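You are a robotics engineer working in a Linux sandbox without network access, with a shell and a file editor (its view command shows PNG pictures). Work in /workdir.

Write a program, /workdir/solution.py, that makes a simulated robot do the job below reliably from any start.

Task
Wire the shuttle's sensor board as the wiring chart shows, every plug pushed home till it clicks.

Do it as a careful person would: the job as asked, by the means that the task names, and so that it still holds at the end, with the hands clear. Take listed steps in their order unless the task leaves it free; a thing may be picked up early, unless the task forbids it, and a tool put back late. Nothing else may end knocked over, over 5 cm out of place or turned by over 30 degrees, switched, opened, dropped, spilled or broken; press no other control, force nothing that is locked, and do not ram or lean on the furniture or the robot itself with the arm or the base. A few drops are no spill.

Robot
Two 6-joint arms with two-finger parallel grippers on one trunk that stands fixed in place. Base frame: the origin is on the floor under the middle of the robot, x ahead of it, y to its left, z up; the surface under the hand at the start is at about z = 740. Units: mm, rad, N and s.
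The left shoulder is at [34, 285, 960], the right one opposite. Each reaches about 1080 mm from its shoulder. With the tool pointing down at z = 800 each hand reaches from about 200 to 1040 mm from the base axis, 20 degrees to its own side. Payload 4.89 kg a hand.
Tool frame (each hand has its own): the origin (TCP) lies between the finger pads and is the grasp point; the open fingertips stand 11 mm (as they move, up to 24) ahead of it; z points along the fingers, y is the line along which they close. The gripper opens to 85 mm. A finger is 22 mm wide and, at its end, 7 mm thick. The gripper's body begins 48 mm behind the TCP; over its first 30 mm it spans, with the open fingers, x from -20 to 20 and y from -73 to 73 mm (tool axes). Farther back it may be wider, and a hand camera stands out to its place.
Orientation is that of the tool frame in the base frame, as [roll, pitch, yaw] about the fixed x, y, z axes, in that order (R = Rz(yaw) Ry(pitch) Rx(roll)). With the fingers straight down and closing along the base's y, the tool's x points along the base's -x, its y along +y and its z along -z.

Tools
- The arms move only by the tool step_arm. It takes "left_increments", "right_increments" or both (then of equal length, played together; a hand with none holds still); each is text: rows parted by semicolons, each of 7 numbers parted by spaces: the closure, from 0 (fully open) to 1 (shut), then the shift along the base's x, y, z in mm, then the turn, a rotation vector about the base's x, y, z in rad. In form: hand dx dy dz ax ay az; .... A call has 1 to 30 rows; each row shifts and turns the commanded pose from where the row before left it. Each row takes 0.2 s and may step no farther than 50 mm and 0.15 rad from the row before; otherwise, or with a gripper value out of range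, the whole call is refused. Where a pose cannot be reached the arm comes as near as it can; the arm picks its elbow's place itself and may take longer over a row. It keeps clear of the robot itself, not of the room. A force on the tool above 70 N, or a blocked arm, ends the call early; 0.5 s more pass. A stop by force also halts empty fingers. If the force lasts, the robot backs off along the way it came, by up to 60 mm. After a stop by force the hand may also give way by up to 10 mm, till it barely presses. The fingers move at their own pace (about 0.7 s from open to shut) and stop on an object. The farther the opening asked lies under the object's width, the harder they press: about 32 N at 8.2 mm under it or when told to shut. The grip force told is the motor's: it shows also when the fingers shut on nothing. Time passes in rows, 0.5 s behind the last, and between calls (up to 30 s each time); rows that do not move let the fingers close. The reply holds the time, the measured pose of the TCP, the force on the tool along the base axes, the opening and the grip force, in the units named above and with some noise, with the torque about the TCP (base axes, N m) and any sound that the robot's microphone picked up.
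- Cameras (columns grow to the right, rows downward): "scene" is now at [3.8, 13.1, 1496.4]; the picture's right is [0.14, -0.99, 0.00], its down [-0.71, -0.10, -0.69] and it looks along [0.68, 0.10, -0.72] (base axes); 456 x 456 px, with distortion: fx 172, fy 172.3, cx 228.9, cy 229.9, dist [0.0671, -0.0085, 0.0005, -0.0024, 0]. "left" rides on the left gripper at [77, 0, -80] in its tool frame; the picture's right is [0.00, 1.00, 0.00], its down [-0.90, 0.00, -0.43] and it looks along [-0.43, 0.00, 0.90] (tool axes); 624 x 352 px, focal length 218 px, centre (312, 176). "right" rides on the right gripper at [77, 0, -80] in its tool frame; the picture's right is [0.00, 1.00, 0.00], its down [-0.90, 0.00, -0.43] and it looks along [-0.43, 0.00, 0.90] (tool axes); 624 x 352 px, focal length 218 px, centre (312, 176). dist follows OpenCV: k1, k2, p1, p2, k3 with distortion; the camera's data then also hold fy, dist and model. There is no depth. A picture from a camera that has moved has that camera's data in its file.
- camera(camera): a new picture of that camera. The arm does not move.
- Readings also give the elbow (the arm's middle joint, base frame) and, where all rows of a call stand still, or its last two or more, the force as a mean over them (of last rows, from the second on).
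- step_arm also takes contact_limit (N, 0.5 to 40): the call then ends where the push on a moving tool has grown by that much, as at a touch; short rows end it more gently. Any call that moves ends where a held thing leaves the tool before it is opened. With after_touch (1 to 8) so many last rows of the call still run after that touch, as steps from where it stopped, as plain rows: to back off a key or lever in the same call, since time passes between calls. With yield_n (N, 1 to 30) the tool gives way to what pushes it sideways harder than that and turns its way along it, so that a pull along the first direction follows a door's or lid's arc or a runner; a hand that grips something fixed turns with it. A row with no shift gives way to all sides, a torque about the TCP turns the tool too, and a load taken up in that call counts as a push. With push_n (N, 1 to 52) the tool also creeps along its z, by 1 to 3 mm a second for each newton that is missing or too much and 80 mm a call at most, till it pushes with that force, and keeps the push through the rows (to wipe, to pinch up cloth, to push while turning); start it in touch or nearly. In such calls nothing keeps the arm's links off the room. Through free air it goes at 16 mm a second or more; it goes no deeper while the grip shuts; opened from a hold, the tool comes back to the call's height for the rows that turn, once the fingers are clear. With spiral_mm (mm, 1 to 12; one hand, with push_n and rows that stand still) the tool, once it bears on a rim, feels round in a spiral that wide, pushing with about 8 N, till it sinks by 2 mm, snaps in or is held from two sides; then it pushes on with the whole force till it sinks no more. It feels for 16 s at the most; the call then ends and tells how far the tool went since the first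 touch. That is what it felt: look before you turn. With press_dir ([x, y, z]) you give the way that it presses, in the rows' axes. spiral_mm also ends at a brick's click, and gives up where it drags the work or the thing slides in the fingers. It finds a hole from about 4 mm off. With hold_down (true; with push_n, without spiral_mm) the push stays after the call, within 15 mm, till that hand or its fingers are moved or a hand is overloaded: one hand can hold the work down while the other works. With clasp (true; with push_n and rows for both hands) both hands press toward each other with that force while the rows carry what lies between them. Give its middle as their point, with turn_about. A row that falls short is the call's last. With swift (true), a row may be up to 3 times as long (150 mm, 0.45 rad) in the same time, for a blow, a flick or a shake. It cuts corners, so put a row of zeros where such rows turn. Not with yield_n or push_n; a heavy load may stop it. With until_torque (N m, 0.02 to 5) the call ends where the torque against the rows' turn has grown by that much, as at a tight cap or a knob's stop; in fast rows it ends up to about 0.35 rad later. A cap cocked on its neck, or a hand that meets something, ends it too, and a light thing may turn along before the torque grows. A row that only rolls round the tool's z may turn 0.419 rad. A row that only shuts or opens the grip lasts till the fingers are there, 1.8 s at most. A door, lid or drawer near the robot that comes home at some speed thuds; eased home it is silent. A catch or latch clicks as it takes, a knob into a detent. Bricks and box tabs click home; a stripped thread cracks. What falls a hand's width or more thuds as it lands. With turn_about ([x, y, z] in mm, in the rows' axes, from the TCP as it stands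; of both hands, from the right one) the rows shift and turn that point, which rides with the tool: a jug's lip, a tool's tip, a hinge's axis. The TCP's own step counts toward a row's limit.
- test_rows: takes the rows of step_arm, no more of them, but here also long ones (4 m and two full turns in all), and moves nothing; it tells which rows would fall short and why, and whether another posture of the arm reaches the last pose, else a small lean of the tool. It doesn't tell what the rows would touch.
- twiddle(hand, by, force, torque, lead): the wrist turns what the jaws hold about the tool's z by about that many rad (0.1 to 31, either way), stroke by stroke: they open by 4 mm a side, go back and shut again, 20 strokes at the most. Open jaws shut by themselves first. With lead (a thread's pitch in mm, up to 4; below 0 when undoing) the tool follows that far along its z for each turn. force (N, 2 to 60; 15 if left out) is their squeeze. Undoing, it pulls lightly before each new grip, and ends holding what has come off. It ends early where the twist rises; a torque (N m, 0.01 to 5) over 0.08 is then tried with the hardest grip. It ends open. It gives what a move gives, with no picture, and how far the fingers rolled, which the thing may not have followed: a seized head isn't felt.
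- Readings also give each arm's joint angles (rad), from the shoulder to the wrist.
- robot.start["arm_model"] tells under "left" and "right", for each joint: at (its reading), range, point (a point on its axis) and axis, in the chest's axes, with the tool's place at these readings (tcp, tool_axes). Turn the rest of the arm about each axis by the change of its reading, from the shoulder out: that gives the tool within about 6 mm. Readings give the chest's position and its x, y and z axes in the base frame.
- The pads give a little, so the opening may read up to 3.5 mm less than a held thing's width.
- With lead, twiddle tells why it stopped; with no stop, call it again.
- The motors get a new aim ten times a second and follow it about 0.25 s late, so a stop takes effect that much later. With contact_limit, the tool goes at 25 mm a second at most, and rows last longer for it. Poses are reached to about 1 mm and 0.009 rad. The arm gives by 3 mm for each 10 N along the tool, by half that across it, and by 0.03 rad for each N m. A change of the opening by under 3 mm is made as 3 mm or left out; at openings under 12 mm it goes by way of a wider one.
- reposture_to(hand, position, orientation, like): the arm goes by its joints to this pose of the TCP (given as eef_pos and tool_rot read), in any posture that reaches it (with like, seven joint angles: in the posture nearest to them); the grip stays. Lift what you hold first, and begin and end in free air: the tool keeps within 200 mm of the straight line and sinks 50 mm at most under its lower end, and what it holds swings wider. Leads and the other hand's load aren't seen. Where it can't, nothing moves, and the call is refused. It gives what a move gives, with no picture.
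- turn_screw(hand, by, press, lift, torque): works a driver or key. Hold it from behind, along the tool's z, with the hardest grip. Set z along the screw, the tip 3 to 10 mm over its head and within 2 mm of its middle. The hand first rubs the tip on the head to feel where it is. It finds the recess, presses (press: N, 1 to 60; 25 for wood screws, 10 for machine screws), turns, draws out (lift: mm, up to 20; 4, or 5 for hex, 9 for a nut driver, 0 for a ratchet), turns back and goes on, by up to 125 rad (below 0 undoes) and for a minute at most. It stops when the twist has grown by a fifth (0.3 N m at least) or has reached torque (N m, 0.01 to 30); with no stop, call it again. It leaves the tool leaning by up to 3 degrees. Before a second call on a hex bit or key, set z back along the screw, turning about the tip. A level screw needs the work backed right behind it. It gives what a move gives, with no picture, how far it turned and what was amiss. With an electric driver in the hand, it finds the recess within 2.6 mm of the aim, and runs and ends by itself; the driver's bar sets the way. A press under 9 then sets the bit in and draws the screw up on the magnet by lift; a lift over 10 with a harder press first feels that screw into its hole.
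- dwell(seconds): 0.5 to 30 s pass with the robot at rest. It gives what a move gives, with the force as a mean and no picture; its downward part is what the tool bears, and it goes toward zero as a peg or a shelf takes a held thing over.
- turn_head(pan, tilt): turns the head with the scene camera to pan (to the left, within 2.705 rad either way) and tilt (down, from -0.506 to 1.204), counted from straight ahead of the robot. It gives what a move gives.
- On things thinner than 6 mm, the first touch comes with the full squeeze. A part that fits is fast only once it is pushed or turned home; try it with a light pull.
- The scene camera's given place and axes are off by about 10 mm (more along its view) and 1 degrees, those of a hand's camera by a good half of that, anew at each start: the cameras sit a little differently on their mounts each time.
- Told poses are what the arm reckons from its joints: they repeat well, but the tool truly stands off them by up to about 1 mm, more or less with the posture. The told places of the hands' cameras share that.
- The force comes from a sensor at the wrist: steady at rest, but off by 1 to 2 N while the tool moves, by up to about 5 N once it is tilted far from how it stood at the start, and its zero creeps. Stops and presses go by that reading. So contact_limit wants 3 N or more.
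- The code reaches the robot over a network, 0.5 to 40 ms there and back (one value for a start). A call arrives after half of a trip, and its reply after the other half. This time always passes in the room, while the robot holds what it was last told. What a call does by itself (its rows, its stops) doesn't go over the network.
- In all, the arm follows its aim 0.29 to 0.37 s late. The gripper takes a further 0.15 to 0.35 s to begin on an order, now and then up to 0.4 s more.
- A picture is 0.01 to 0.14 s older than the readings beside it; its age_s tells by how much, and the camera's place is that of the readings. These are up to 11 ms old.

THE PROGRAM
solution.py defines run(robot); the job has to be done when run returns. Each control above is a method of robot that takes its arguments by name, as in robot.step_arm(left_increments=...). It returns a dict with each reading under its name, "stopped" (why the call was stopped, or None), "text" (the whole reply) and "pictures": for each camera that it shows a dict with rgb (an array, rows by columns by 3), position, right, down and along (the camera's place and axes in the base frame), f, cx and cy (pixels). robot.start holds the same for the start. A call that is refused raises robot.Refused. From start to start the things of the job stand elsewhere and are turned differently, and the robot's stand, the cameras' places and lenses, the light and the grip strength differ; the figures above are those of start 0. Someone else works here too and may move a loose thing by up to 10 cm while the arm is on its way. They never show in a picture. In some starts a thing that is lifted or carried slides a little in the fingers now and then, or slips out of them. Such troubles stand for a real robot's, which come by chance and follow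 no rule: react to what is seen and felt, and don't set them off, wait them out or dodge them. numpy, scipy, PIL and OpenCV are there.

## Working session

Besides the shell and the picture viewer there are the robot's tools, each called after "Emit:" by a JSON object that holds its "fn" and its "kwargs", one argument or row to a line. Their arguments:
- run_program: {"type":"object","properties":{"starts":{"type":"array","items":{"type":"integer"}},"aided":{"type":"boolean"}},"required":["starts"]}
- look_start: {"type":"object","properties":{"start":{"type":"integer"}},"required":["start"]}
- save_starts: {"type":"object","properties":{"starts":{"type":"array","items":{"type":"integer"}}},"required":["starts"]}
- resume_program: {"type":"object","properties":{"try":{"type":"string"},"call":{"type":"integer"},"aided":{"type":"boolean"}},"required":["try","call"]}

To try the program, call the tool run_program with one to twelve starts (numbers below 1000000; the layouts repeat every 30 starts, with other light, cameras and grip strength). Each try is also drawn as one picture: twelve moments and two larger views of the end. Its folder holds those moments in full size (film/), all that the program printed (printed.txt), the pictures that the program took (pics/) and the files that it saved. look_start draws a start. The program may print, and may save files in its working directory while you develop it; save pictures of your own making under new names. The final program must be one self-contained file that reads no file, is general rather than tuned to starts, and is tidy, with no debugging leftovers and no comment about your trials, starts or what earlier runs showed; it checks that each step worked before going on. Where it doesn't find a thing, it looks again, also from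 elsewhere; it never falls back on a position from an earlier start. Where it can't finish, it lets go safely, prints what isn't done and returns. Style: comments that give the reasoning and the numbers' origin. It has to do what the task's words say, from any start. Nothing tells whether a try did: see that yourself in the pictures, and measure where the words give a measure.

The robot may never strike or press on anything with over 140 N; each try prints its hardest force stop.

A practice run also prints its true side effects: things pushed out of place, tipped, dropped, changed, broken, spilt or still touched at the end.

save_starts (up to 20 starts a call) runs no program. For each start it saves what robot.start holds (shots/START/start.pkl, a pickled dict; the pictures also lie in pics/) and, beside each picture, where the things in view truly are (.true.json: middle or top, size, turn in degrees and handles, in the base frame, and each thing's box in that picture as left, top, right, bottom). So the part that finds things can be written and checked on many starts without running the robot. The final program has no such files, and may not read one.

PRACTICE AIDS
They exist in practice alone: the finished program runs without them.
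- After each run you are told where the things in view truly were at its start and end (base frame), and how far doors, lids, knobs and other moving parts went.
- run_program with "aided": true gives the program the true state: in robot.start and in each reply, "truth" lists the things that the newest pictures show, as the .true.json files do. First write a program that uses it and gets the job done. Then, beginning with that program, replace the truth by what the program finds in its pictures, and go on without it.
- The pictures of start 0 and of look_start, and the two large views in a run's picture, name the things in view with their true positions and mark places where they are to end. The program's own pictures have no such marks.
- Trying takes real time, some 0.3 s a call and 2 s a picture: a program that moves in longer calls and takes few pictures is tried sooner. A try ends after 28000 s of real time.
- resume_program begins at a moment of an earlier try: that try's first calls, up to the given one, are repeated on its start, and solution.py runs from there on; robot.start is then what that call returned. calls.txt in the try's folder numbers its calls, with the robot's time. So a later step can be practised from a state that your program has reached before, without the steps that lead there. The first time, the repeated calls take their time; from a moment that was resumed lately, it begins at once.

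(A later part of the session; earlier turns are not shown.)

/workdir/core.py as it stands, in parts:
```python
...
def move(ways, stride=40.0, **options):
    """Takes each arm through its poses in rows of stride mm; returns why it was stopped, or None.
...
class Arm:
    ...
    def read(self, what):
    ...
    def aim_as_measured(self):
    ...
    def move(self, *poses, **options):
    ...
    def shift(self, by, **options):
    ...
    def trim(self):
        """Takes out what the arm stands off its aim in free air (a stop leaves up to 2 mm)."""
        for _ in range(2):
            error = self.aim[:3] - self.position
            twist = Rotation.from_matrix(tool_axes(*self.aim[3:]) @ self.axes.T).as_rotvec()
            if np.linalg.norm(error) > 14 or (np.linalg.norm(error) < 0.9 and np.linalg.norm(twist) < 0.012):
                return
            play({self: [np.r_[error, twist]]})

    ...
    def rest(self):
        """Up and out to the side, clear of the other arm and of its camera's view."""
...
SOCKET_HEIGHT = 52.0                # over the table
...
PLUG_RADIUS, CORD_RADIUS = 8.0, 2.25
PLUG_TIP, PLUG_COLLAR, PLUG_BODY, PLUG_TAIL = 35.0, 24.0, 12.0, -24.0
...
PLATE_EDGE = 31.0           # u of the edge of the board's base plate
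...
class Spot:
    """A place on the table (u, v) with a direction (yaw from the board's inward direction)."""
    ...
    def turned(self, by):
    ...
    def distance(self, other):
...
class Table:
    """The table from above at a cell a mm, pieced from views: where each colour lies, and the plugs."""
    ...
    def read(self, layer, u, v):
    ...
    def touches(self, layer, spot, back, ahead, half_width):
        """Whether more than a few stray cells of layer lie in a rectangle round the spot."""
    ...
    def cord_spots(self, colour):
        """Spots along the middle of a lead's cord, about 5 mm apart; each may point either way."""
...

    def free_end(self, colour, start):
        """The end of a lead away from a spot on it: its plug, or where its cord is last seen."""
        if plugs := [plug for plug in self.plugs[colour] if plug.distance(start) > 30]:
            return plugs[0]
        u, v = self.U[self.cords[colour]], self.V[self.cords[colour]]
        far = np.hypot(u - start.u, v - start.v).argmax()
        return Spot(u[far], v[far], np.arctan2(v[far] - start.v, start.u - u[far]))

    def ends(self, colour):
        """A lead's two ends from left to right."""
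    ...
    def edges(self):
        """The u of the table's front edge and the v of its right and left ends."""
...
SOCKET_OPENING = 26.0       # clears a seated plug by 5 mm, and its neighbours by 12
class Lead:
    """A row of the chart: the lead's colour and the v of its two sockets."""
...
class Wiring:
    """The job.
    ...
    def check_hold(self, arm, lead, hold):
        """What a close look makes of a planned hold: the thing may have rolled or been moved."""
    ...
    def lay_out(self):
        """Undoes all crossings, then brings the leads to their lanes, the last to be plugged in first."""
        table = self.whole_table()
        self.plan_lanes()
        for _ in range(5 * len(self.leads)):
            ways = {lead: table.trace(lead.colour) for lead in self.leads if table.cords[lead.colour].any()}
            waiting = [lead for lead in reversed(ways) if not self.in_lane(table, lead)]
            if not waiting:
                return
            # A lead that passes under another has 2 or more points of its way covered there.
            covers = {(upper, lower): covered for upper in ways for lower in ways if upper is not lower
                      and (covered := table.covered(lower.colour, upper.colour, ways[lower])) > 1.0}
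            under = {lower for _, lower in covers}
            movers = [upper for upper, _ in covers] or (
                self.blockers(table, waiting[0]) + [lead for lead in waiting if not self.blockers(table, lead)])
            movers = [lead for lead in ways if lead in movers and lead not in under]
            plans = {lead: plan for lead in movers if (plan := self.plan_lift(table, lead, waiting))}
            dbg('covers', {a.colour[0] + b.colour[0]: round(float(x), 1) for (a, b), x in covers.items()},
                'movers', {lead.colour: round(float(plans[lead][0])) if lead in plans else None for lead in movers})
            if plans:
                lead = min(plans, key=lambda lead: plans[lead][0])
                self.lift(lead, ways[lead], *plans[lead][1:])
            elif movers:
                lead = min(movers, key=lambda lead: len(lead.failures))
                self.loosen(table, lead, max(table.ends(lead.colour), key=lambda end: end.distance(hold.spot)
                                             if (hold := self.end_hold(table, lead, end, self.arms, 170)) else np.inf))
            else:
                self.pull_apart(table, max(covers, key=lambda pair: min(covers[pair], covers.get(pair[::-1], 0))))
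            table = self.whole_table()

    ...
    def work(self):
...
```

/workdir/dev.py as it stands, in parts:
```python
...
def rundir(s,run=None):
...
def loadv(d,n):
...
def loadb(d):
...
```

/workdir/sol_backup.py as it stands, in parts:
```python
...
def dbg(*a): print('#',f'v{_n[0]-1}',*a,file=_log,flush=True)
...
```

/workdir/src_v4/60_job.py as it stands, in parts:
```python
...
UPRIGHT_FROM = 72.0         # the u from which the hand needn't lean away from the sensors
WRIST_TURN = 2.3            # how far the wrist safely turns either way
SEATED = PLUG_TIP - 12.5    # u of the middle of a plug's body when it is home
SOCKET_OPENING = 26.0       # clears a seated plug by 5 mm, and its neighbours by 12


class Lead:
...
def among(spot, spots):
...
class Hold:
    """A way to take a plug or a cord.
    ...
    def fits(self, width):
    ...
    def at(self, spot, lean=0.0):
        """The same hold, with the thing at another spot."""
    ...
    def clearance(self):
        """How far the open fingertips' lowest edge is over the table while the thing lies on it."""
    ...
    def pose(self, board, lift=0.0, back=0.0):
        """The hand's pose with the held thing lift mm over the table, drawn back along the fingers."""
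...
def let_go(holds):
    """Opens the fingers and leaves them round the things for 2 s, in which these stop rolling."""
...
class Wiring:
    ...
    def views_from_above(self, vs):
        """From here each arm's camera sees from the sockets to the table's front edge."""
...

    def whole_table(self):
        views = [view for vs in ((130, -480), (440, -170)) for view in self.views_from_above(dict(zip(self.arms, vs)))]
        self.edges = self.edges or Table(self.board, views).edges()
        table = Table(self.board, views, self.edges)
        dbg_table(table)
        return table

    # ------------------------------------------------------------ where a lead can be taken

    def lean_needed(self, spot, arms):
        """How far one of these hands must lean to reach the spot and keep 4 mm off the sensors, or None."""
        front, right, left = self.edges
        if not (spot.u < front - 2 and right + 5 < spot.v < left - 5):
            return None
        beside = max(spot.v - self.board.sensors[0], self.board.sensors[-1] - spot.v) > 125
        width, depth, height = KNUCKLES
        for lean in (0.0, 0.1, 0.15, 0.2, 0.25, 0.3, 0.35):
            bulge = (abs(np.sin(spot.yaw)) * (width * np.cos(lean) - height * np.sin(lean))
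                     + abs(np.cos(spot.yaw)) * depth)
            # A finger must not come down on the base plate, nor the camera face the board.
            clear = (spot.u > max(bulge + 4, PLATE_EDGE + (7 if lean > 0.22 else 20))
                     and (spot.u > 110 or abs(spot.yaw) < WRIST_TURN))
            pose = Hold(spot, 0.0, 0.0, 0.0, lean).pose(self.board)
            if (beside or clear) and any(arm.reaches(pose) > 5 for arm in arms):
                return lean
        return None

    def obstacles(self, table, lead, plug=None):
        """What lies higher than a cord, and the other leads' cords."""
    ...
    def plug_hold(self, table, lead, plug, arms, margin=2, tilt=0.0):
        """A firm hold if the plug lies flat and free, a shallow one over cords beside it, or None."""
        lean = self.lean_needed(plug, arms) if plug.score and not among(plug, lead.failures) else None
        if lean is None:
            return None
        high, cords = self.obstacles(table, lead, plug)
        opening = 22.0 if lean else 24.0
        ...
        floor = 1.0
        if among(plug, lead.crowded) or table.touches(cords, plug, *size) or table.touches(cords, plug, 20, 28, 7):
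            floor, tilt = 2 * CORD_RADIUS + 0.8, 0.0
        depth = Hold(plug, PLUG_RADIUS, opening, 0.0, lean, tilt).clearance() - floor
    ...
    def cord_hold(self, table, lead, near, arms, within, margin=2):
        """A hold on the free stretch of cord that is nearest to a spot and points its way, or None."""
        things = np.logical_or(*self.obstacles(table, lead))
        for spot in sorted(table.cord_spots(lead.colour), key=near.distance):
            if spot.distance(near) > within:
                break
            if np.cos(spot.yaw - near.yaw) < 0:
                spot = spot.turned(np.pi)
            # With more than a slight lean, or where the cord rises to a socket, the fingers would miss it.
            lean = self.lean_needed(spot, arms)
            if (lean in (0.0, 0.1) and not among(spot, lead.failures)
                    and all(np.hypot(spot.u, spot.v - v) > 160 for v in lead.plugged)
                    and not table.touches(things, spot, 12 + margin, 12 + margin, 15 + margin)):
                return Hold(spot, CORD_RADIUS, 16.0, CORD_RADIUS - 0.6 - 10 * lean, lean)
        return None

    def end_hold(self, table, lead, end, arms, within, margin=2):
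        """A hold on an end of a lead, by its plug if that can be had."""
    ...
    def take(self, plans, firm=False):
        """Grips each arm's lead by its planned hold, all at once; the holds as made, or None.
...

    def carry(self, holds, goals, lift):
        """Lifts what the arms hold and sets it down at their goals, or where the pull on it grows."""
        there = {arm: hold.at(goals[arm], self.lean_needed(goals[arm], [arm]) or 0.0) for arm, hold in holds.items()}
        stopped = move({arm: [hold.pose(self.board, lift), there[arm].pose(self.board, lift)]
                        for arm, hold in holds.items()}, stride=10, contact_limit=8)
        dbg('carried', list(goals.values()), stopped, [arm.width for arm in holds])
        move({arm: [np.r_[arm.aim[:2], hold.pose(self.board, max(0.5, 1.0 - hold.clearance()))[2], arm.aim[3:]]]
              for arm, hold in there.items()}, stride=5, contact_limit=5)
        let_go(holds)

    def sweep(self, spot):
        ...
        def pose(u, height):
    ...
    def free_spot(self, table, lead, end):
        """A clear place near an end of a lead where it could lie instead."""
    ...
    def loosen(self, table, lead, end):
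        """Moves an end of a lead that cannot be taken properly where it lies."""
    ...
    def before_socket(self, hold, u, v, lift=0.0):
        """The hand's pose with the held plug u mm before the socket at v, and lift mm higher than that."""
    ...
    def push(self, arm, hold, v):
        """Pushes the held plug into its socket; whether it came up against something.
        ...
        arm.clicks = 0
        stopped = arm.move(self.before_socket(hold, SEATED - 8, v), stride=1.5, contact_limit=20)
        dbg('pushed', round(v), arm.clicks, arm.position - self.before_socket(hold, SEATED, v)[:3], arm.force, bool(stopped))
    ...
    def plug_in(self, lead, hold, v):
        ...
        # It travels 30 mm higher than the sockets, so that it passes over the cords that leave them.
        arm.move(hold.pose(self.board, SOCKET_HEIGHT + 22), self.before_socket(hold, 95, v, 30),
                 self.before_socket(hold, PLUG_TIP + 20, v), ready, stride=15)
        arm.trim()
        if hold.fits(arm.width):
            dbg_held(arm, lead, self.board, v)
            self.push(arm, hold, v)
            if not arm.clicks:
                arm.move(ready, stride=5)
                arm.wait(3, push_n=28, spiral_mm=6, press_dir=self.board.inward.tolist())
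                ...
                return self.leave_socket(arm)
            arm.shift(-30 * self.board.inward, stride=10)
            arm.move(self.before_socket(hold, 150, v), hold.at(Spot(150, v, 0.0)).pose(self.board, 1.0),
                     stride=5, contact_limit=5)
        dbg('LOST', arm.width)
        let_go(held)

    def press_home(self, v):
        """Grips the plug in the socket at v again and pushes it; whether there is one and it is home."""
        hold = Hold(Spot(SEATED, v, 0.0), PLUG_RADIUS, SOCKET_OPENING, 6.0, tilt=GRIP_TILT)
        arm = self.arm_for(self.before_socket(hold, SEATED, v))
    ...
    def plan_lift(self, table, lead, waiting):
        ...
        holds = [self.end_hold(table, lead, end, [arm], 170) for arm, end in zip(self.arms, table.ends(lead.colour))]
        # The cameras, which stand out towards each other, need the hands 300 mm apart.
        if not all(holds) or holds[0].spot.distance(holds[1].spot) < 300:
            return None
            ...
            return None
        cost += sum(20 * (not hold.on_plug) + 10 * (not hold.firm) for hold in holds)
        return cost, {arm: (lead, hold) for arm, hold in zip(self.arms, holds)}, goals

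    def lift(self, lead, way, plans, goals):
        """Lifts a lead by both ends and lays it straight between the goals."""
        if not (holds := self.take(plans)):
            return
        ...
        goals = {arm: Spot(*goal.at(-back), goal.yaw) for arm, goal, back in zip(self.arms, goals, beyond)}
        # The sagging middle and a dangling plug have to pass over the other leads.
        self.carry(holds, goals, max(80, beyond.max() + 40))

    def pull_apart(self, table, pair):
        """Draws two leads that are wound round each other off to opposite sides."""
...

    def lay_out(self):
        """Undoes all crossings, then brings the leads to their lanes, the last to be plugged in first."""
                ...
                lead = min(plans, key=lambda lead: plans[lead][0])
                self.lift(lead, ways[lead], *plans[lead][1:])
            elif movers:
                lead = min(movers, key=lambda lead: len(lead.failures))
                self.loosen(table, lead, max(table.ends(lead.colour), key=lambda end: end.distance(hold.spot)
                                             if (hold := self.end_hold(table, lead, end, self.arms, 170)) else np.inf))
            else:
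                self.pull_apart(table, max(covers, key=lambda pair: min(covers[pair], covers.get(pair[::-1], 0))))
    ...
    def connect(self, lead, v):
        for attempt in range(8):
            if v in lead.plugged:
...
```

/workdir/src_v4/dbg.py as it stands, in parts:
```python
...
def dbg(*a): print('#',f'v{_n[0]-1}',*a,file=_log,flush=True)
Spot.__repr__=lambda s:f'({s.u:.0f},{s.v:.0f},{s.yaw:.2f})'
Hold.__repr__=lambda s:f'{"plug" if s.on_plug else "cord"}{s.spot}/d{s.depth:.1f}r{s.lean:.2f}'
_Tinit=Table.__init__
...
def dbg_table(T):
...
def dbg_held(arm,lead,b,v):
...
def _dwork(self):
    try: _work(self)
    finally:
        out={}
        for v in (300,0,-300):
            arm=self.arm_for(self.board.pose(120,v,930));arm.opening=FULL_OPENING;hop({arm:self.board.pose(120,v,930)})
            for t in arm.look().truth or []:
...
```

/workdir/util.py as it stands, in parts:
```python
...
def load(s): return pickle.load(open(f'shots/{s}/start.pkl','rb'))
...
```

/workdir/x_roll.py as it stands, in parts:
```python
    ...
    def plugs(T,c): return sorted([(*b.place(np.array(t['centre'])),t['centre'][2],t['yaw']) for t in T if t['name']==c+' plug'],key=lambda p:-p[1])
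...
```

View /workdir/view/a.png

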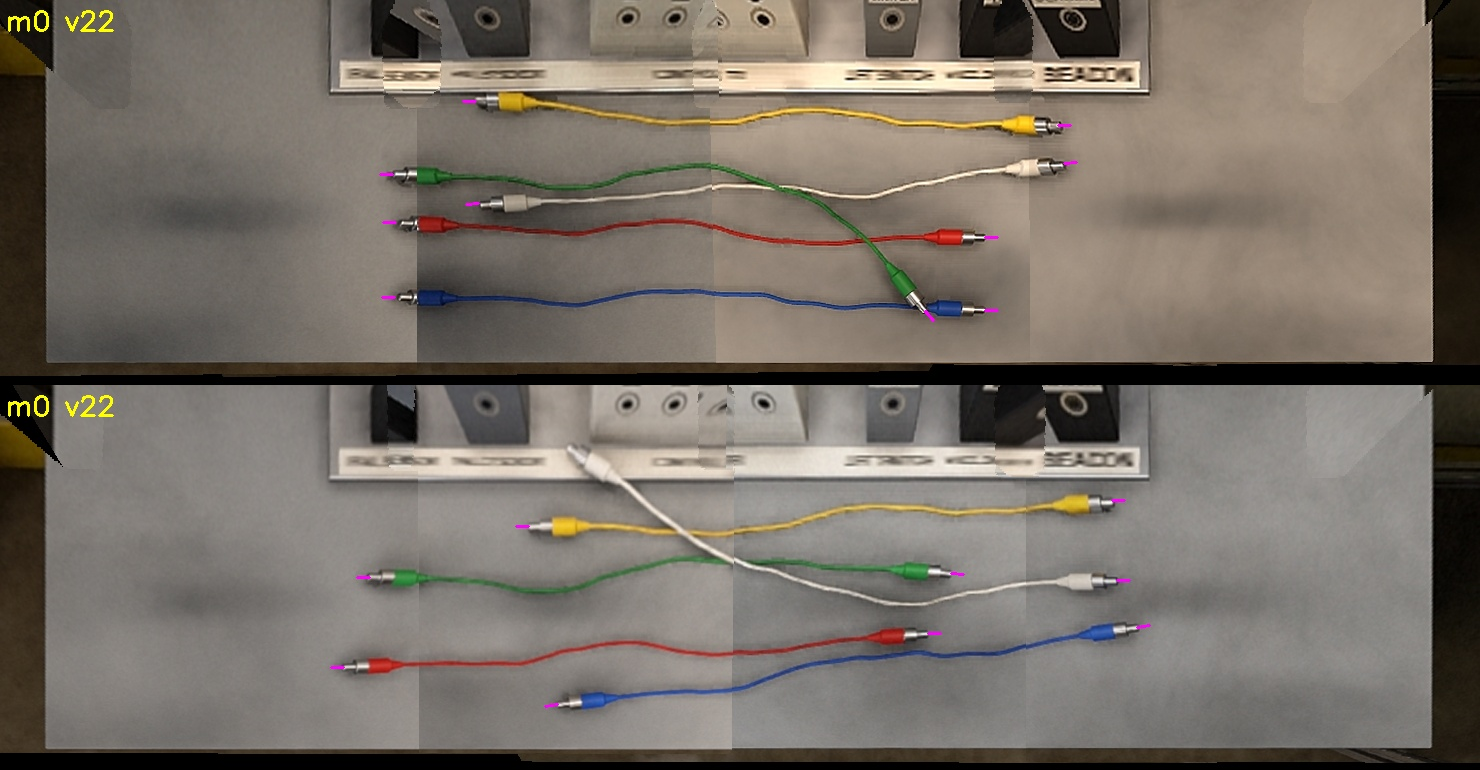

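```bash
cd /workdir; python3 - <<'E'
import re,glob,numpy as np
for d in sorted(glob.glob('runs/015_start*')+glob.glob('runs/020_start*')):
    L=[l for l in open(d+'/log.txt') if l.startswith('#')]
    m=None;last={}
    for l in L:
        if ' map ' in l: m=eval(l.split(' ',4)[4]);last={}
        x=re.search(r'take (\w+) .* -> cord\((-?\d+),(-?\d+)',l)
        if x: last[x[1]]=(int(x[2]),int(x[3]))
        if 'carried' in l:
            for c,(u,v) in last.items():
                ds=[round(np.hypot(u-p[0],v-p[1])) for p in m[c[0]]]
                print(d[5:],l.split()[1],c,(u,v),sorted(ds),l.count('(')-l.count('(left')-l.count('(right'))
E
cat x_198.py | head -40
```

```text
015_start10 v86 green (171, -338) [63] 1
015_start10 v100 red (64, -392) [85] 1
015_start11 v20 yellow (68, 70) [73, 439] 2
015_start11 v91 green (281, -316) [40] 1
015_start19 v18 yellow (65, 196) [39, 399] 2
015_start19 v79 yellow (296, 106) [] 1
015_start19 v85 yellow (296, 216) [] 1
015_start19 v113 green (296, -99) [] 1
015_start19 v185 green (152, -61) [39] 1
015_start2 v87 red (65, -398) [72] 1
015_start22 v32 green (77, -158) [57, 456] 2
015_start24 v110 red (64, -386) [90] 1
015_start3 v84 white (293, -189) [] 1
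015_start4 v85 red (65, -380) [100] 1
015_start6 v36 green (64, 203) [126, 386] 2
015_start6 v48 red (187, 100) [51, 468] 2
015_start6 v74 green (49, 553) [473] 2
015_start6 v112 blue (278, 364) [] 1
015_start6 v136 red (66, -398) [69] 1
015_start7 v106 red (86, -230) [86] 1
015_start9 v95 red (65, -392) [79] 1
020_start136 v98 red (67, -398) [72] 1
020_start146 v100 yellow (296, 114) [] 1
020_start146 v107 yellow (260, 301) [] 1
020_start146 v114 yellow (248, 326) [] 1
020_start322 v44 white (108, -36) [155, 360] 2
020_start322 v144 white (124, -360) [391] 1
020_start322 v210 red (95, -224) [92] 1
020_start74 v36 yellow (69, 28) [124, 387] 2
020_start74 v89 red (64, -380) [97] 1
020_start83 v89 blue (66, 321) [116] 1
020_start83 v114 red (64, -386) [90] 1
020_start83 v116 red (66, -386) [87] 1

def run(robot):
    import time
    L,R=Arm(robot,"left"),Arm(robot,"right")
    L.opening=R.opening=24.
    def t(tag):
        r=robot.camera(camera='right')
        print(tag,R.reply['time'],R.position.round(1),R.width,R.force,sorted({(x['name'][0]+x['name'][-4],*map(int,x['centre'])) for x in r['truth'] if x['name'][:4] in('blue','gree')}))
    t('start')
    set_openings({L:0.,R:0.});t('shut')
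    for k in range(3):
        R.wait();t('wait')
    move({L:[L.aim+[0,0,10,0,0,0]],R:[R.aim+[0,0,10,0,0,0]]},stride=10,contact_limit=8);t('up')
    move({L:[L.aim+[0,0,10,0,0,0]],R:[R.aim+[0,0,10,0,0,0]]},stride=10,contact_limit=8);t('up')
    move({L:[L.aim+[0,0,10,0,0,0]],R:[R.aim+[0,0,10,0,0,0]]},stride=10,contact_limit=8);t('up')
```

```bash
cd /workdir; python3 - <<'E'
import re
p='src/60_job.py';s=open(p).read()
def rep(a,b,n=1):
    global s
    assert s.count(a)==n,(s.count(a),a)
    s=s.replace(a,b)

# whole_table: look again from elsewhere
rep('''    def whole_table(self):
        views = [view for vs in ((130, -480), (440, -170)) for view in self.views_from_above(dict(zip(self.arms, vs)))]
        self.edges = self.edges or Table(self.board, views).edges()
        table = Table(self.board, views, self.edges)
        dbg_table(table)
        return table
''','''    def whole_table(self):
        """The table from four places, or from four more if a loose plug is not seen from those."""
        views = []
        for places in (((130, -480), (440, -170)), ((590, -20), (285, -325))):
            views += [view for vs in places for view in self.views_from_above(dict(zip(self.arms, vs)))]
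            self.edges = self.edges or Table(self.board, views).edges()
            table = Table(self.board, views, self.edges)
            if all(len(table.plugs[lead.colour]) + len(lead.plugged) >= 2 for lead in self.leads):
                break
        dbg_table(table)
        return table
''')

rep('''SOCKET_OPENING = 26.0       # clears a seated plug by 5 mm, and its neighbours by 12
''','''SOCKET_OPENING = 26.0       # clears a seated plug by 5 mm, and its neighbours by 12
OVER_CORDS = 2 * CORD_RADIUS + 0.8  # the height at which the fingertips pass over a cord on the table
''')
rep("floor, tilt = 2 * CORD_RADIUS + 0.8, 0.0","floor, tilt = OVER_CORDS, 0.0")

# raised cord hold
rep('''        things = np.logical_or(*self.obstacles(table, lead))
        for spot in sorted(table.cord_spots(lead.colour), key=near.distance):
            if spot.distance(near) > within:
                break
            if np.cos(spot.yaw - near.yaw) < 0:
                spot = spot.turned(np.pi)
            # With more than a slight lean, or where the cord rises to a socket, the fingers would miss it.
            lean = self.lean_needed(spot, arms)
            if (lean in (0.0, 0.1) and not among(spot, lead.failures)
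                    and all(np.hypot(spot.u, spot.v - v) > 160 for v in lead.plugged)
                    and not table.touches(things, spot, 12 + margin, 12 + margin, 15 + margin)):
                return Hold(spot, CORD_RADIUS, 16.0, CORD_RADIUS - 0.6 - 10 * lean, lean)
        return None
''','''        high, cords = self.obstacles(table, lead)
        size = 12 + margin, 12 + margin, 15 + margin
        for spot in sorted(table.cord_spots(lead.colour), key=near.distance):
            if spot.distance(near) > within:
                break
            if np.cos(spot.yaw - near.yaw) < 0:
                spot = spot.turned(np.pi)
            # Where the cord rises to a socket, the fingers would miss it.
            lean = self.lean_needed(spot, arms)
            if (lean is None or among(spot, lead.failures) or table.touches(high, spot, *size)
                    or any(np.hypot(spot.u, spot.v - v) < 160 for v in lead.plugged)):
                continue
            hold = Hold(spot, CORD_RADIUS, 16.0, 0.0, lean)
            # From a plug on the base plate it comes down through the air, over any other cord.
            if lean <= 0.3 and table.comes_off_plate(lead.colour, spot):
                hold.depth = hold.clearance() - OVER_CORDS
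                return hold
            # On the table it is too thin for fingers that lean more than slightly.
            if lean <= 0.1 and not table.touches(cords, spot, *size):
                hold.depth = CORD_RADIUS - 0.6 - 10 * lean
                return hold
        return None
''')

# carry with sway
rep('''    def carry(self, holds, goals, lift):
        """Lifts what the arms hold and sets it down at their goals, or where the pull on it grows."""
        there = {arm: hold.at(goals[arm], self.lean_needed(goals[arm], [arm]) or 0.0) for arm, hold in holds.items()}
        stopped = move({arm: [hold.pose(self.board, lift), there[arm].pose(self.board, lift)]
                        for arm, hold in holds.items()}, stride=10, contact_limit=8)
        dbg('carried', list(goals.values()), stopped, [arm.width for arm in holds])
        move({arm: [np.r_[arm.aim[:2], hold.pose(self.board, max(0.5, 1.0 - hold.clearance()))[2], arm.aim[3:]]]
              for arm, hold in there.items()}, stride=5, contact_limit=5)
        let_go(holds)
''','''    def carry(self, holds, goals, lift, sway=0.0):
        """Lifts what the arms hold and sets it down at their goals, or where the pull on it grows.

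        The hands go sway mm to the left as they rise, and back as they come down.
        """
        there = {arm: hold.at(goals[arm], self.lean_needed(goals[arm], [arm]) or 0.0) for arm, hold in holds.items()}
        aside = np.r_[sway * self.board.left, 0, 0, 0]
        stopped = move({arm: [hold.pose(self.board, lift) + aside, there[arm].pose(self.board, lift) + aside]
                        for arm, hold in holds.items()}, stride=10, contact_limit=8)
        dbg('carried', list(goals.values()), sway or '', stopped, [arm.width for arm in holds])
        move({arm: [np.r_[arm.aim[:2], hold.pose(self.board, max(0.5, 1.0 - hold.clearance()))[2], arm.aim[3:]] - aside]
              for arm, hold in there.items()}, stride=5, contact_limit=5)
        let_go(holds)
''')
rep('''        # The sagging middle and a dangling plug have to pass over the other leads.
        self.carry(holds, goals, max(80, beyond.max() + 40))
''','''        # The sagging middle and a dangling plug have to pass over the other leads. The stiff cord holds
        # that plug some 45 mm out; the hands move to above it, so that it neither drags nor curls under.
        self.carry(holds, goals, max(80, beyond.max() + 40), sway=np.maximum(beyond - 45, 0) @ [1, -1])
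''')

# shorter turn
rep('''        cost += sum(20 * (not hold.on_plug) + 10 * (not hold.firm) for hold in holds)
''','''        cost += sum(20 * (not hold.on_plug) + 10 * (not hold.firm) for hold in holds)
        for hold, goal in zip(holds, goals):
            # Turned the long way round, an end would put a loop in its cord.
            if abs(hold.spot.yaw - goal.yaw) > np.pi:
                hold.flip = np.pi
''')

# guard
rep('''    def pull_apart(self, table, pair):''','''    def lift_off(self, table, plans):
        """Moves a plug off a lead on which it rests near the front edge; False if neither plug does.

        The grip alone can set that lead rolling, so the other hand holds it and draws it straight.
        """
        for k, (arm, helper) in enumerate((self.arms, self.arms[::-1])):
            lead, hold = plans[arm]
            for under in self.leads:
                if (under is not lead and hold.on_plug and hold.spot.u > self.edges[0] - 110
                        and table.touches(table.cords[under.colour], hold.spot, 30, PLUG_TIP + 3, 12)
                        and (guard := self.end_hold(table, under, table.ends(under.colour)[1 - k], [helper], 170))
                        and guard.spot.distance(hold.spot) > HANDS_APART):
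                    dbg('lift off', lead.colour, under.colour)
                    if holds := self.take({arm: (lead, hold), helper: (under, guard)}):
                        self.carry(holds, {arm: Spot(*self.free_spot(table, lead, hold.spot), arm.side * np.pi / 2),
                                           helper: Spot(guard.spot.u - 10, guard.spot.v + 50 * helper.side, guard.spot.yaw)}, 25)
                    return True
        return False

    def pull_apart(self, table, pair):''')
rep('''        # The cameras, which stand out towards each other, need the hands 300 mm apart.
        if not all(holds) or holds[0].spot.distance(holds[1].spot) < 300:''','''        if not all(holds) or holds[0].spot.distance(holds[1].spot) < HANDS_APART:''')
rep('''WRIST_TURN = 2.3 ''','''HANDS_APART = 300.0         # leaves room for the two cameras, which stand out towards each other
WRIST_TURN = 2.3 ''')
rep('''                self.lift(lead, ways[lead], *plans[lead][1:])
            elif movers:
                lead = min(movers, key=lambda lead: len(lead.failures))
                self.loosen(table, lead, max(table.ends(lead.colour), key=lambda end: end.distance(hold.spot)
                                             if (hold := self.end_hold(table, lead, end, self.arms, 170)) else np.inf))
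''','''                _, holds, goals = plans[lead]
                if not self.lift_off(table, holds):
                    self.lift(lead, ways[lead], holds, goals)
            elif movers:
                lead = min(movers, key=lambda lead: len(lead.failures))
                self.loosen(table, lead, self.worse_end(table, lead))
''')
rep('''    def lay_out(self):''','''    def worse_end(self, table, lead):
        """The end of a lead that is about to fall off the table, or else the one that is harder to take."""
        def badness(end):
            hold = self.end_hold(table, lead, end, self.arms, 170)
            return self.from_edge(end) < 30, end.distance(hold.spot) if hold else np.inf

        return max(table.ends(lead.colour), key=badness)

    def lay_out(self):''')
rep('''    def lean_needed(self, spot, arms):
        """How far one of these hands must lean to reach the spot and keep 4 mm off the sensors, or None."""
        front, right, left = self.edges
        if not (spot.u < front - 2 and right + 5 < spot.v < left - 5):
            return None
''','''    def from_edge(self, spot):
        front, right, left = self.edges
        return min(front - spot.u, spot.v - right, left - spot.v)

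    def lean_needed(self, spot, arms):
        """How far one of these hands must lean to reach the spot and keep 4 mm off the sensors, or None."""
        if self.from_edge(spot) <= 2:
            return None
''')

# push stroke, plug_in
rep("SEATED - 8, v), stride=1.5","SEATED - 11, v), stride=1.5")
rep('''        arm.move(hold.pose(self.board, SOCKET_HEIGHT + 22), self.before_socket(hold, 95, v, 30),
                 self.before_socket(hold, PLUG_TIP + 20, v), ready, stride=15)
        arm.trim()
        if hold.fits(arm.width):
            dbg_held(arm, lead, self.board, v)
            self.push(arm, hold, v)
            if not arm.clicks:
''','''        stopped = arm.move(hold.pose(self.board, SOCKET_HEIGHT + 22), self.before_socket(hold, 95, v, 30),
                           self.before_socket(hold, PLUG_TIP + 20, v), ready, stride=15)
        arm.trim()
        if not stopped and hold.fits(arm.width):
            dbg_held(arm, lead, self.board, v)
            self.push(arm, hold, v)
            if not arm.clicks and hold.fits(arm.width):
''')
rep('''            arm.shift(-30 * self.board.inward, stride=10)
            arm.move(self.before_socket(hold, 150, v), hold.at(Spot(150, v, 0.0)).pose(self.board, 1.0),
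                     stride=5, contact_limit=5)
        dbg('LOST', arm.width)
        let_go(held)
''','''            arm.shift(-30 * self.board.inward, stride=10)
        dbg('LOST', stopped, arm.width)
        if hold.fits(arm.width):
            # Laid down where it was taken, it can be seen and gripped afresh.
            arm.move(self.before_socket(hold, 95, v, 30), stride=15)
            self.carry(held, {arm: hold.spot}, SOCKET_HEIGHT + 22, lifted=True)
        else:
            let_go(held)
''')
rep("for attempt in range(8):","for _ in range(12):")
open(p,'w').write(s)
E
```

```text
(no output)
```

```bash
cd /workdir; python3 - <<'E'
p='src/60_job.py';s=open(p).read()
def rep(a,b,n=1):
    global s
    assert s.count(a)==n,(s.count(a),a)
    s=s.replace(a,b)
rep('''        move({arm: [np.r_[arm.aim[:2], hold.pose(self.board, max(0.5, 1.0 - hold.clearance()))[2], arm.aim[3:]] - aside]
              for arm, hold in there.items()}, stride=5, contact_limit=5)
        let_go(holds)
''','''        self.set_down(there, -aside)

    def set_down(self, holds, aside=0.0):
        """Lowers what the arms hold till it or the fingertips all but touch the table, and lets go."""
        move({arm: [np.r_[arm.aim[:2], hold.pose(self.board, max(0.5, 1.0 - hold.clearance()))[2], arm.aim[3:]] + aside]
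              for arm, hold in holds.items()}, stride=5, contact_limit=5)
        let_go(holds)
''')
rep('''        stopped = arm.move(hold.pose(self.board, SOCKET_HEIGHT + 22), self.before_socket(hold, 95, v, 30),
                           self.before_socket(hold, PLUG_TIP + 20, v), ready, stride=15)
''','''        way = hold.pose(self.board, SOCKET_HEIGHT + 22), self.before_socket(hold, 95, v, 30)
        stopped = arm.move(*way, self.before_socket(hold, PLUG_TIP + 20, v), ready, stride=15)
''')
rep('''        if hold.fits(arm.width):
            # Laid down where it was taken, it can be seen and gripped afresh.
            arm.move(self.before_socket(hold, 95, v, 30), stride=15)
            self.carry(held, {arm: hold.spot}, SOCKET_HEIGHT + 22, lifted=True)
        else:
            let_go(held)
''','''        if not hold.fits(arm.width):
            return let_go(held)
        # Laid back where it was taken, it can be seen and gripped afresh.
        arm.move(*way[::-1], stride=15, contact_limit=8)
        self.set_down(held)
''')
rep('''        self.whole_table()
        print({lead.colour: len(lead.plugged) for lead in self.leads})


def run(robot):
    job = Wiring(robot)
    try:
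        job.work()
    except Unfinished as reason:
        print("Stopped:", reason)
    for arm in job.arms:
        arm.rest()
''','''
    def clear_hands(self):
        """Sets down whatever is still held, and takes the hands away."""
        for arm in self.arms:
            arm.aim_as_measured()
            if not arm.opening:
                self.set_down({arm: Hold(Spot(0.0, 0.0, 0.0), PLUG_RADIUS, SOCKET_OPENING, 0.0)})
            arm.rest()

    def report(self):
        undone = [f"the {lead.colour} lead is not in its {what}" for lead in self.leads
                  for what, v in (("port", lead.port), ("sensor", lead.sensor)) if v not in lead.plugged]
        if not self.leads:
            undone = ["no lead is plugged in"]
        print("Not done: " + "; ".join(undone) + "." if undone else "Done: all plugs are home.")


def run(robot):
    job = Wiring(robot)
    try:
        job.work()
    except (Unfinished, robot.Refused) as reason:
        print("Stopped:", reason)
    finally:
        job.report()
        job.clear_hands()
''')
open(p,'w').write(s)

p='src/40_table.py';s=open(p).read()
rep('''    def free_end(self, colour, start):''','''    def comes_off_plate(self, colour, spot):
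        """Whether a spot on a cord is within 35 mm of where that cord lies on the base plate."""
        u, v = spot.at(np.arange(-35, 36))
        at_edge = np.abs(u - PLATE_EDGE - 6).argmin()
        return (abs(np.cos(spot.yaw)) > 0.3 and abs(u[at_edge] - PLATE_EDGE - 6) < 1
                and self.read(self.plate, u - 5, v)[at_edge] > 0
                and self.touches(self.cords[colour], Spot(u[at_edge], v[at_edge], spot.yaw), 4, 4, 7))

    def free_end(self, colour, start):''')
open(p,'w').write(s)

p='src/20_arm.py';s=open(p).read()
rep('''            if np.linalg.norm(error) > 14 or (np.linalg.norm(error) < 0.9 and np.linalg.norm(twist) < 0.012):
                return
''','''            # Less than the one is as near as the arm gets; more than the other, and it is held back.
            misses = np.array([np.linalg.norm(error), np.linalg.norm(twist)])
            if (misses < [0.9, 0.012]).all() or (misses > [14, 0.14]).any():
                return
''')
open(p,'w').write(s)

p='src/dbg.py';s=open(p).read()
rep('''    finally:
        out={}
''','''    finally:
        if self.edges: self.whole_table()
        out={}
''')
open(p,'w').write(s)
E
./build.sh src/dbg.py; cat dev.py
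cat > t2.py <<'E'
import sys,time
import dev
from dev import *
import core
core.dbg=lambda *a:print('  ',*a);core.dbg_table=lambda t:None
Spot.__repr__=lambda s:f'({s.u:.0f},{s.v:.0f},{s.yaw:.2f})'
Hold.__repr__=lambda s:f'{"plug" if s.on_plug else "cord"}{s.spot}/d{s.depth:.1f}r{s.lean:.2f}'
class Done(Exception):pass
for st in sys.argv[1:]:
    st,_,mp=st.partition(':');d=rundir(st) if '/' not in st else st;b=loadb(d)
    ns=[int(l.split()[1][1:]) for l in open(d+'/log.txt') if ' map ' in l]
    n=ns[int(mp or 0)];views=[loadv(d,i) for i in range(n-3,n+1)]
    class R: start=pickle.load(open('shots/0/start.pkl','rb'))
    J=Wiring(R);J.board=b;J.leads=[Lead(c,p,b.sensors[k]) for p,(c,k) in zip(b.ports,[("yellow", 1), ("green", 2), ("blue", 0), ("red", 4), ("white", 3)])]
    t=time.time();J.edges=Table(b,views).edges();T=Table(b,views,J.edges);J.whole_table=lambda:T
    print(st,J.edges)
    def take(plans,firm=False):
        print('   TAKE',[(a.name,l.colour,h) for a,(l,h) in plans.items()])
        for a,(l,h) in plans.items():
            for i in range(n+1,n+3):
                try: v=loadv(d,i)
                except: continue
                if np.linalg.norm(v.tcp-h.pose(b,back=80)[:3])<25: a.look=lambda v=v:v;J.check_hold(a,l,h)
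        return {a:h for a,(l,h) in plans.items()}
    def carry(h,g,l,sway=0): print('   CARRY',list(g.values()),l,sway,[J.lean_needed(x,[a]) for a,x in g.items()]);raise Done
    def sweep(s): print('   SWEEP',s);raise Done
    J.take,J.carry,J.sweep=take,carry,sweep;J.arm_for=lambda *p:J.arms[0]
    try:J.lay_out()
    except Done:pass
E
python3 t2.py runs/020_start198 runs/020_start322 runs/015_start22 runs/015_start8 runs/015_start10 runs/015_start19 runs/020_start74 2>&1 | grep -v lanes
```

```text
from core import *
import pickle,glob,json
np.set_printoptions(precision=3,suppress=True,linewidth=200)
def rundir(s,run=None):
    return sorted(glob.glob(f'runs/{run or "*"}_start{s}'))[-1]
def loadv(d,n):
    q=pickle.load(open(f'{d}/v{n:03d}.pkl','rb'));p=dict(q['pic']);p['rgb']=cv2.imdecode(q['png'],1)
    v=View(p,q['width'],q['mount']);v.truth=q['truth'];v.arm=q['arm'];v.t=q['t'];v.n=n;return v
def save(rgb,name='a'): cv2.imwrite(f'view/{name}.png',np.ascontiguousarray(rgb[...,::-1]))
def tile(ims,cols):
    ims=list(ims)
    while len(ims)%cols: ims.append(ims[0]*0)
    return np.vstack([np.hstack(ims[i:i+cols]) for i in range(0,len(ims),cols)])
def loadb(d):
    o,y,s=pickle.load(open(d+'/board.pkl','rb'));b=Board(*o,y);b.sensors=s;return b
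def loadall(d):
    return [loadv(d,i) for i in range(len(glob.glob(d+'/v*.pkl')))]
STARTS=(0,1,5,11,19,22,12,24)
def truth_plugs(truth,b):
    leads={t['name'].split()[0]:np.array(t['corners']) for t in truth if 'lead' in t['name']}
    o=[]
    for t in truth:
        if 'plug' not in t['name']: continue
        c=np.array(t['centre']);k=t['name'].split()[0]
        if k not in leads: continue
        e=leads[k];dd=c-e[np.linalg.norm(e-c,axis=1).argmin()];dd/=np.linalg.norm(dd)
        o.append((k,Spot(*b.place(c-5*dd),np.arctan2(dd[1],dd[0])-b.yaw),c[2]))
    return o
PAL=dict(red=(255,40,40),yellow=(255,220,0),green=(0,200,0),blue=(60,90,255),white=(255,255,255))
def draw(T):
    im=np.zeros(T.U.shape+(3,),np.float32)+40*T.seen[...,None]+30*T.bare[...,None]
    for k,s in T.shares.items(): im+=s[...,None]*np.array(PAL[k])*.75
    im=np.clip(im,0,255).astype(np.uint8)
    for k,ps in T.plugs.items():
        for p in ps:
            P=lambda a:(int(round(p.at(a)[1]-T.V[0,0])),int(round(p.at(a)[0]-T.U[0,0])))
            cv2.line(im,P(0),P(35),(255,0,255),1);cv2.circle(im,P(0),2,(0,0,0),-1)
    return np.ascontiguousarray(im[:,::-1])
runs/020_start198 (np.float64(302.0), np.float64(-733.0), np.float64(653.0))
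   covers {'gw': 3.1} movers {'green': 24}
   lift off green blue
   TAKE [('right', 'green', plug(223,-203,-2.46)/d2.7r0.00), ('left', 'blue', plug(237,269,1.55)/d7.0r0.00)]
   take green plug(223,-203,-2.46)/d2.7r0.00 -> plug(218,-199,-2.46)/d2.7r0.00
   CARRY [(214,-317,-1.57), (227,319,1.55)] 25 0 [0.0, 0.0]
runs/020_start322 (np.float64(304.0), np.float64(-732.0), np.float64(654.0))
   covers {'wy': 2.8, 'wg': 5.6} movers {'white': 0}
   TAKE [('left', 'white', cord(48,63,0.83)/d-7.5r0.30), ('right', 'white', plug(136,-382,-1.55)/d7.0r0.00)]
   take white plug(136,-382,-1.55)/d7.0r0.00 -> plug(137,-386,-1.56)/d7.0r0.00
   CARRY [(150,-113,1.57), (150,-575,-1.57)] 93.0 8.0 [0.0, 0.0]
runs/015_start22 (np.float64(304.0), np.float64(-732.0), np.float64(654.0))
   covers {'wy': 2.8, 'wg': 3.8} movers {'white': 0}
   TAKE [('left', 'white', cord(48,63,0.84)/d-7.5r0.30), ('right', 'white', plug(137,-382,-1.55)/d7.0r0.00)]
   CARRY [(150,-113,1.57), (150,-575,-1.57)] 93.0 8.0 [0.0, 0.0]
runs/015_start8 (np.float64(303.0), np.float64(-732.0), np.float64(655.0))
   covers {'gw': 2.8} movers {'green': 44}
   lift off green red
   TAKE [('right', 'green', plug(211,-182,-2.14)/d2.7r0.00), ('left', 'red', plug(187,202,1.55)/d7.0r0.00)]
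   take green plug(211,-182,-2.14)/d2.7r0.00 -> plug(212,-184,-2.14)/d2.7r0.00
   CARRY [(154,-202,-1.57), (177,252,1.55)] 25 0 [0.0, 0.0]
runs/015_start10 (np.float64(304.0), np.float64(-732.0), np.float64(654.0))
   covers {} movers {'yellow': 30, 'green': 53, 'white': -10}
   lift off white blue
   TAKE [('right', 'white', plug(212,-278,-2.32)/d2.7r0.00), ('left', 'blue', plug(238,98,1.57)/d7.0r0.00)]
   CARRY [(182,-304,-1.57), (228,148,1.57)] 25 0 [0.0, 0.0]
runs/015_start19 (np.float64(303.0), np.float64(-732.0), np.float64(655.0))
   covers {'yb': 7.4, 'yg': 2.4, 'yw': 6.9, 'br': 2.2, 'rb': 4.5} movers {'yellow': 52}
   lift off yellow blue
   TAKE [('right', 'yellow', plug(212,-175,-3.01)/d2.7r0.00), ('left', 'blue', plug(172,124,0.81)/d7.0r0.00)]
   take yellow plug(212,-175,-3.01)/d2.7r0.00 -> plug(209,-175,-3.01)/d2.7r0.00
   CARRY [(161,-182,-1.57), (162,174,0.81)] 25 0 [0.0, 0.0]
runs/020_start74 (np.float64(303.0), np.float64(-732.0), np.float64(653.0))
   covers {} movers {'green': None, 'red': -30}
   TAKE [('left', 'red', plug(185,191,1.57)/d7.0r0.00), ('right', 'red', plug(174,-322,-1.53)/d7.0r0.00)]
   take red plug(185,191,1.57)/d7.0r0.00 -> plug(185,191,1.59)/d7.0r0.00
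   take red plug(174,-322,-1.53)/d7.0r0.00 -> plug(174,-327,-1.54)/d7.0r0.00
   CARRY [(95,-135,1.57), (95,-650,-1.57)] 80 0.0 [0.0, 0.0]
```

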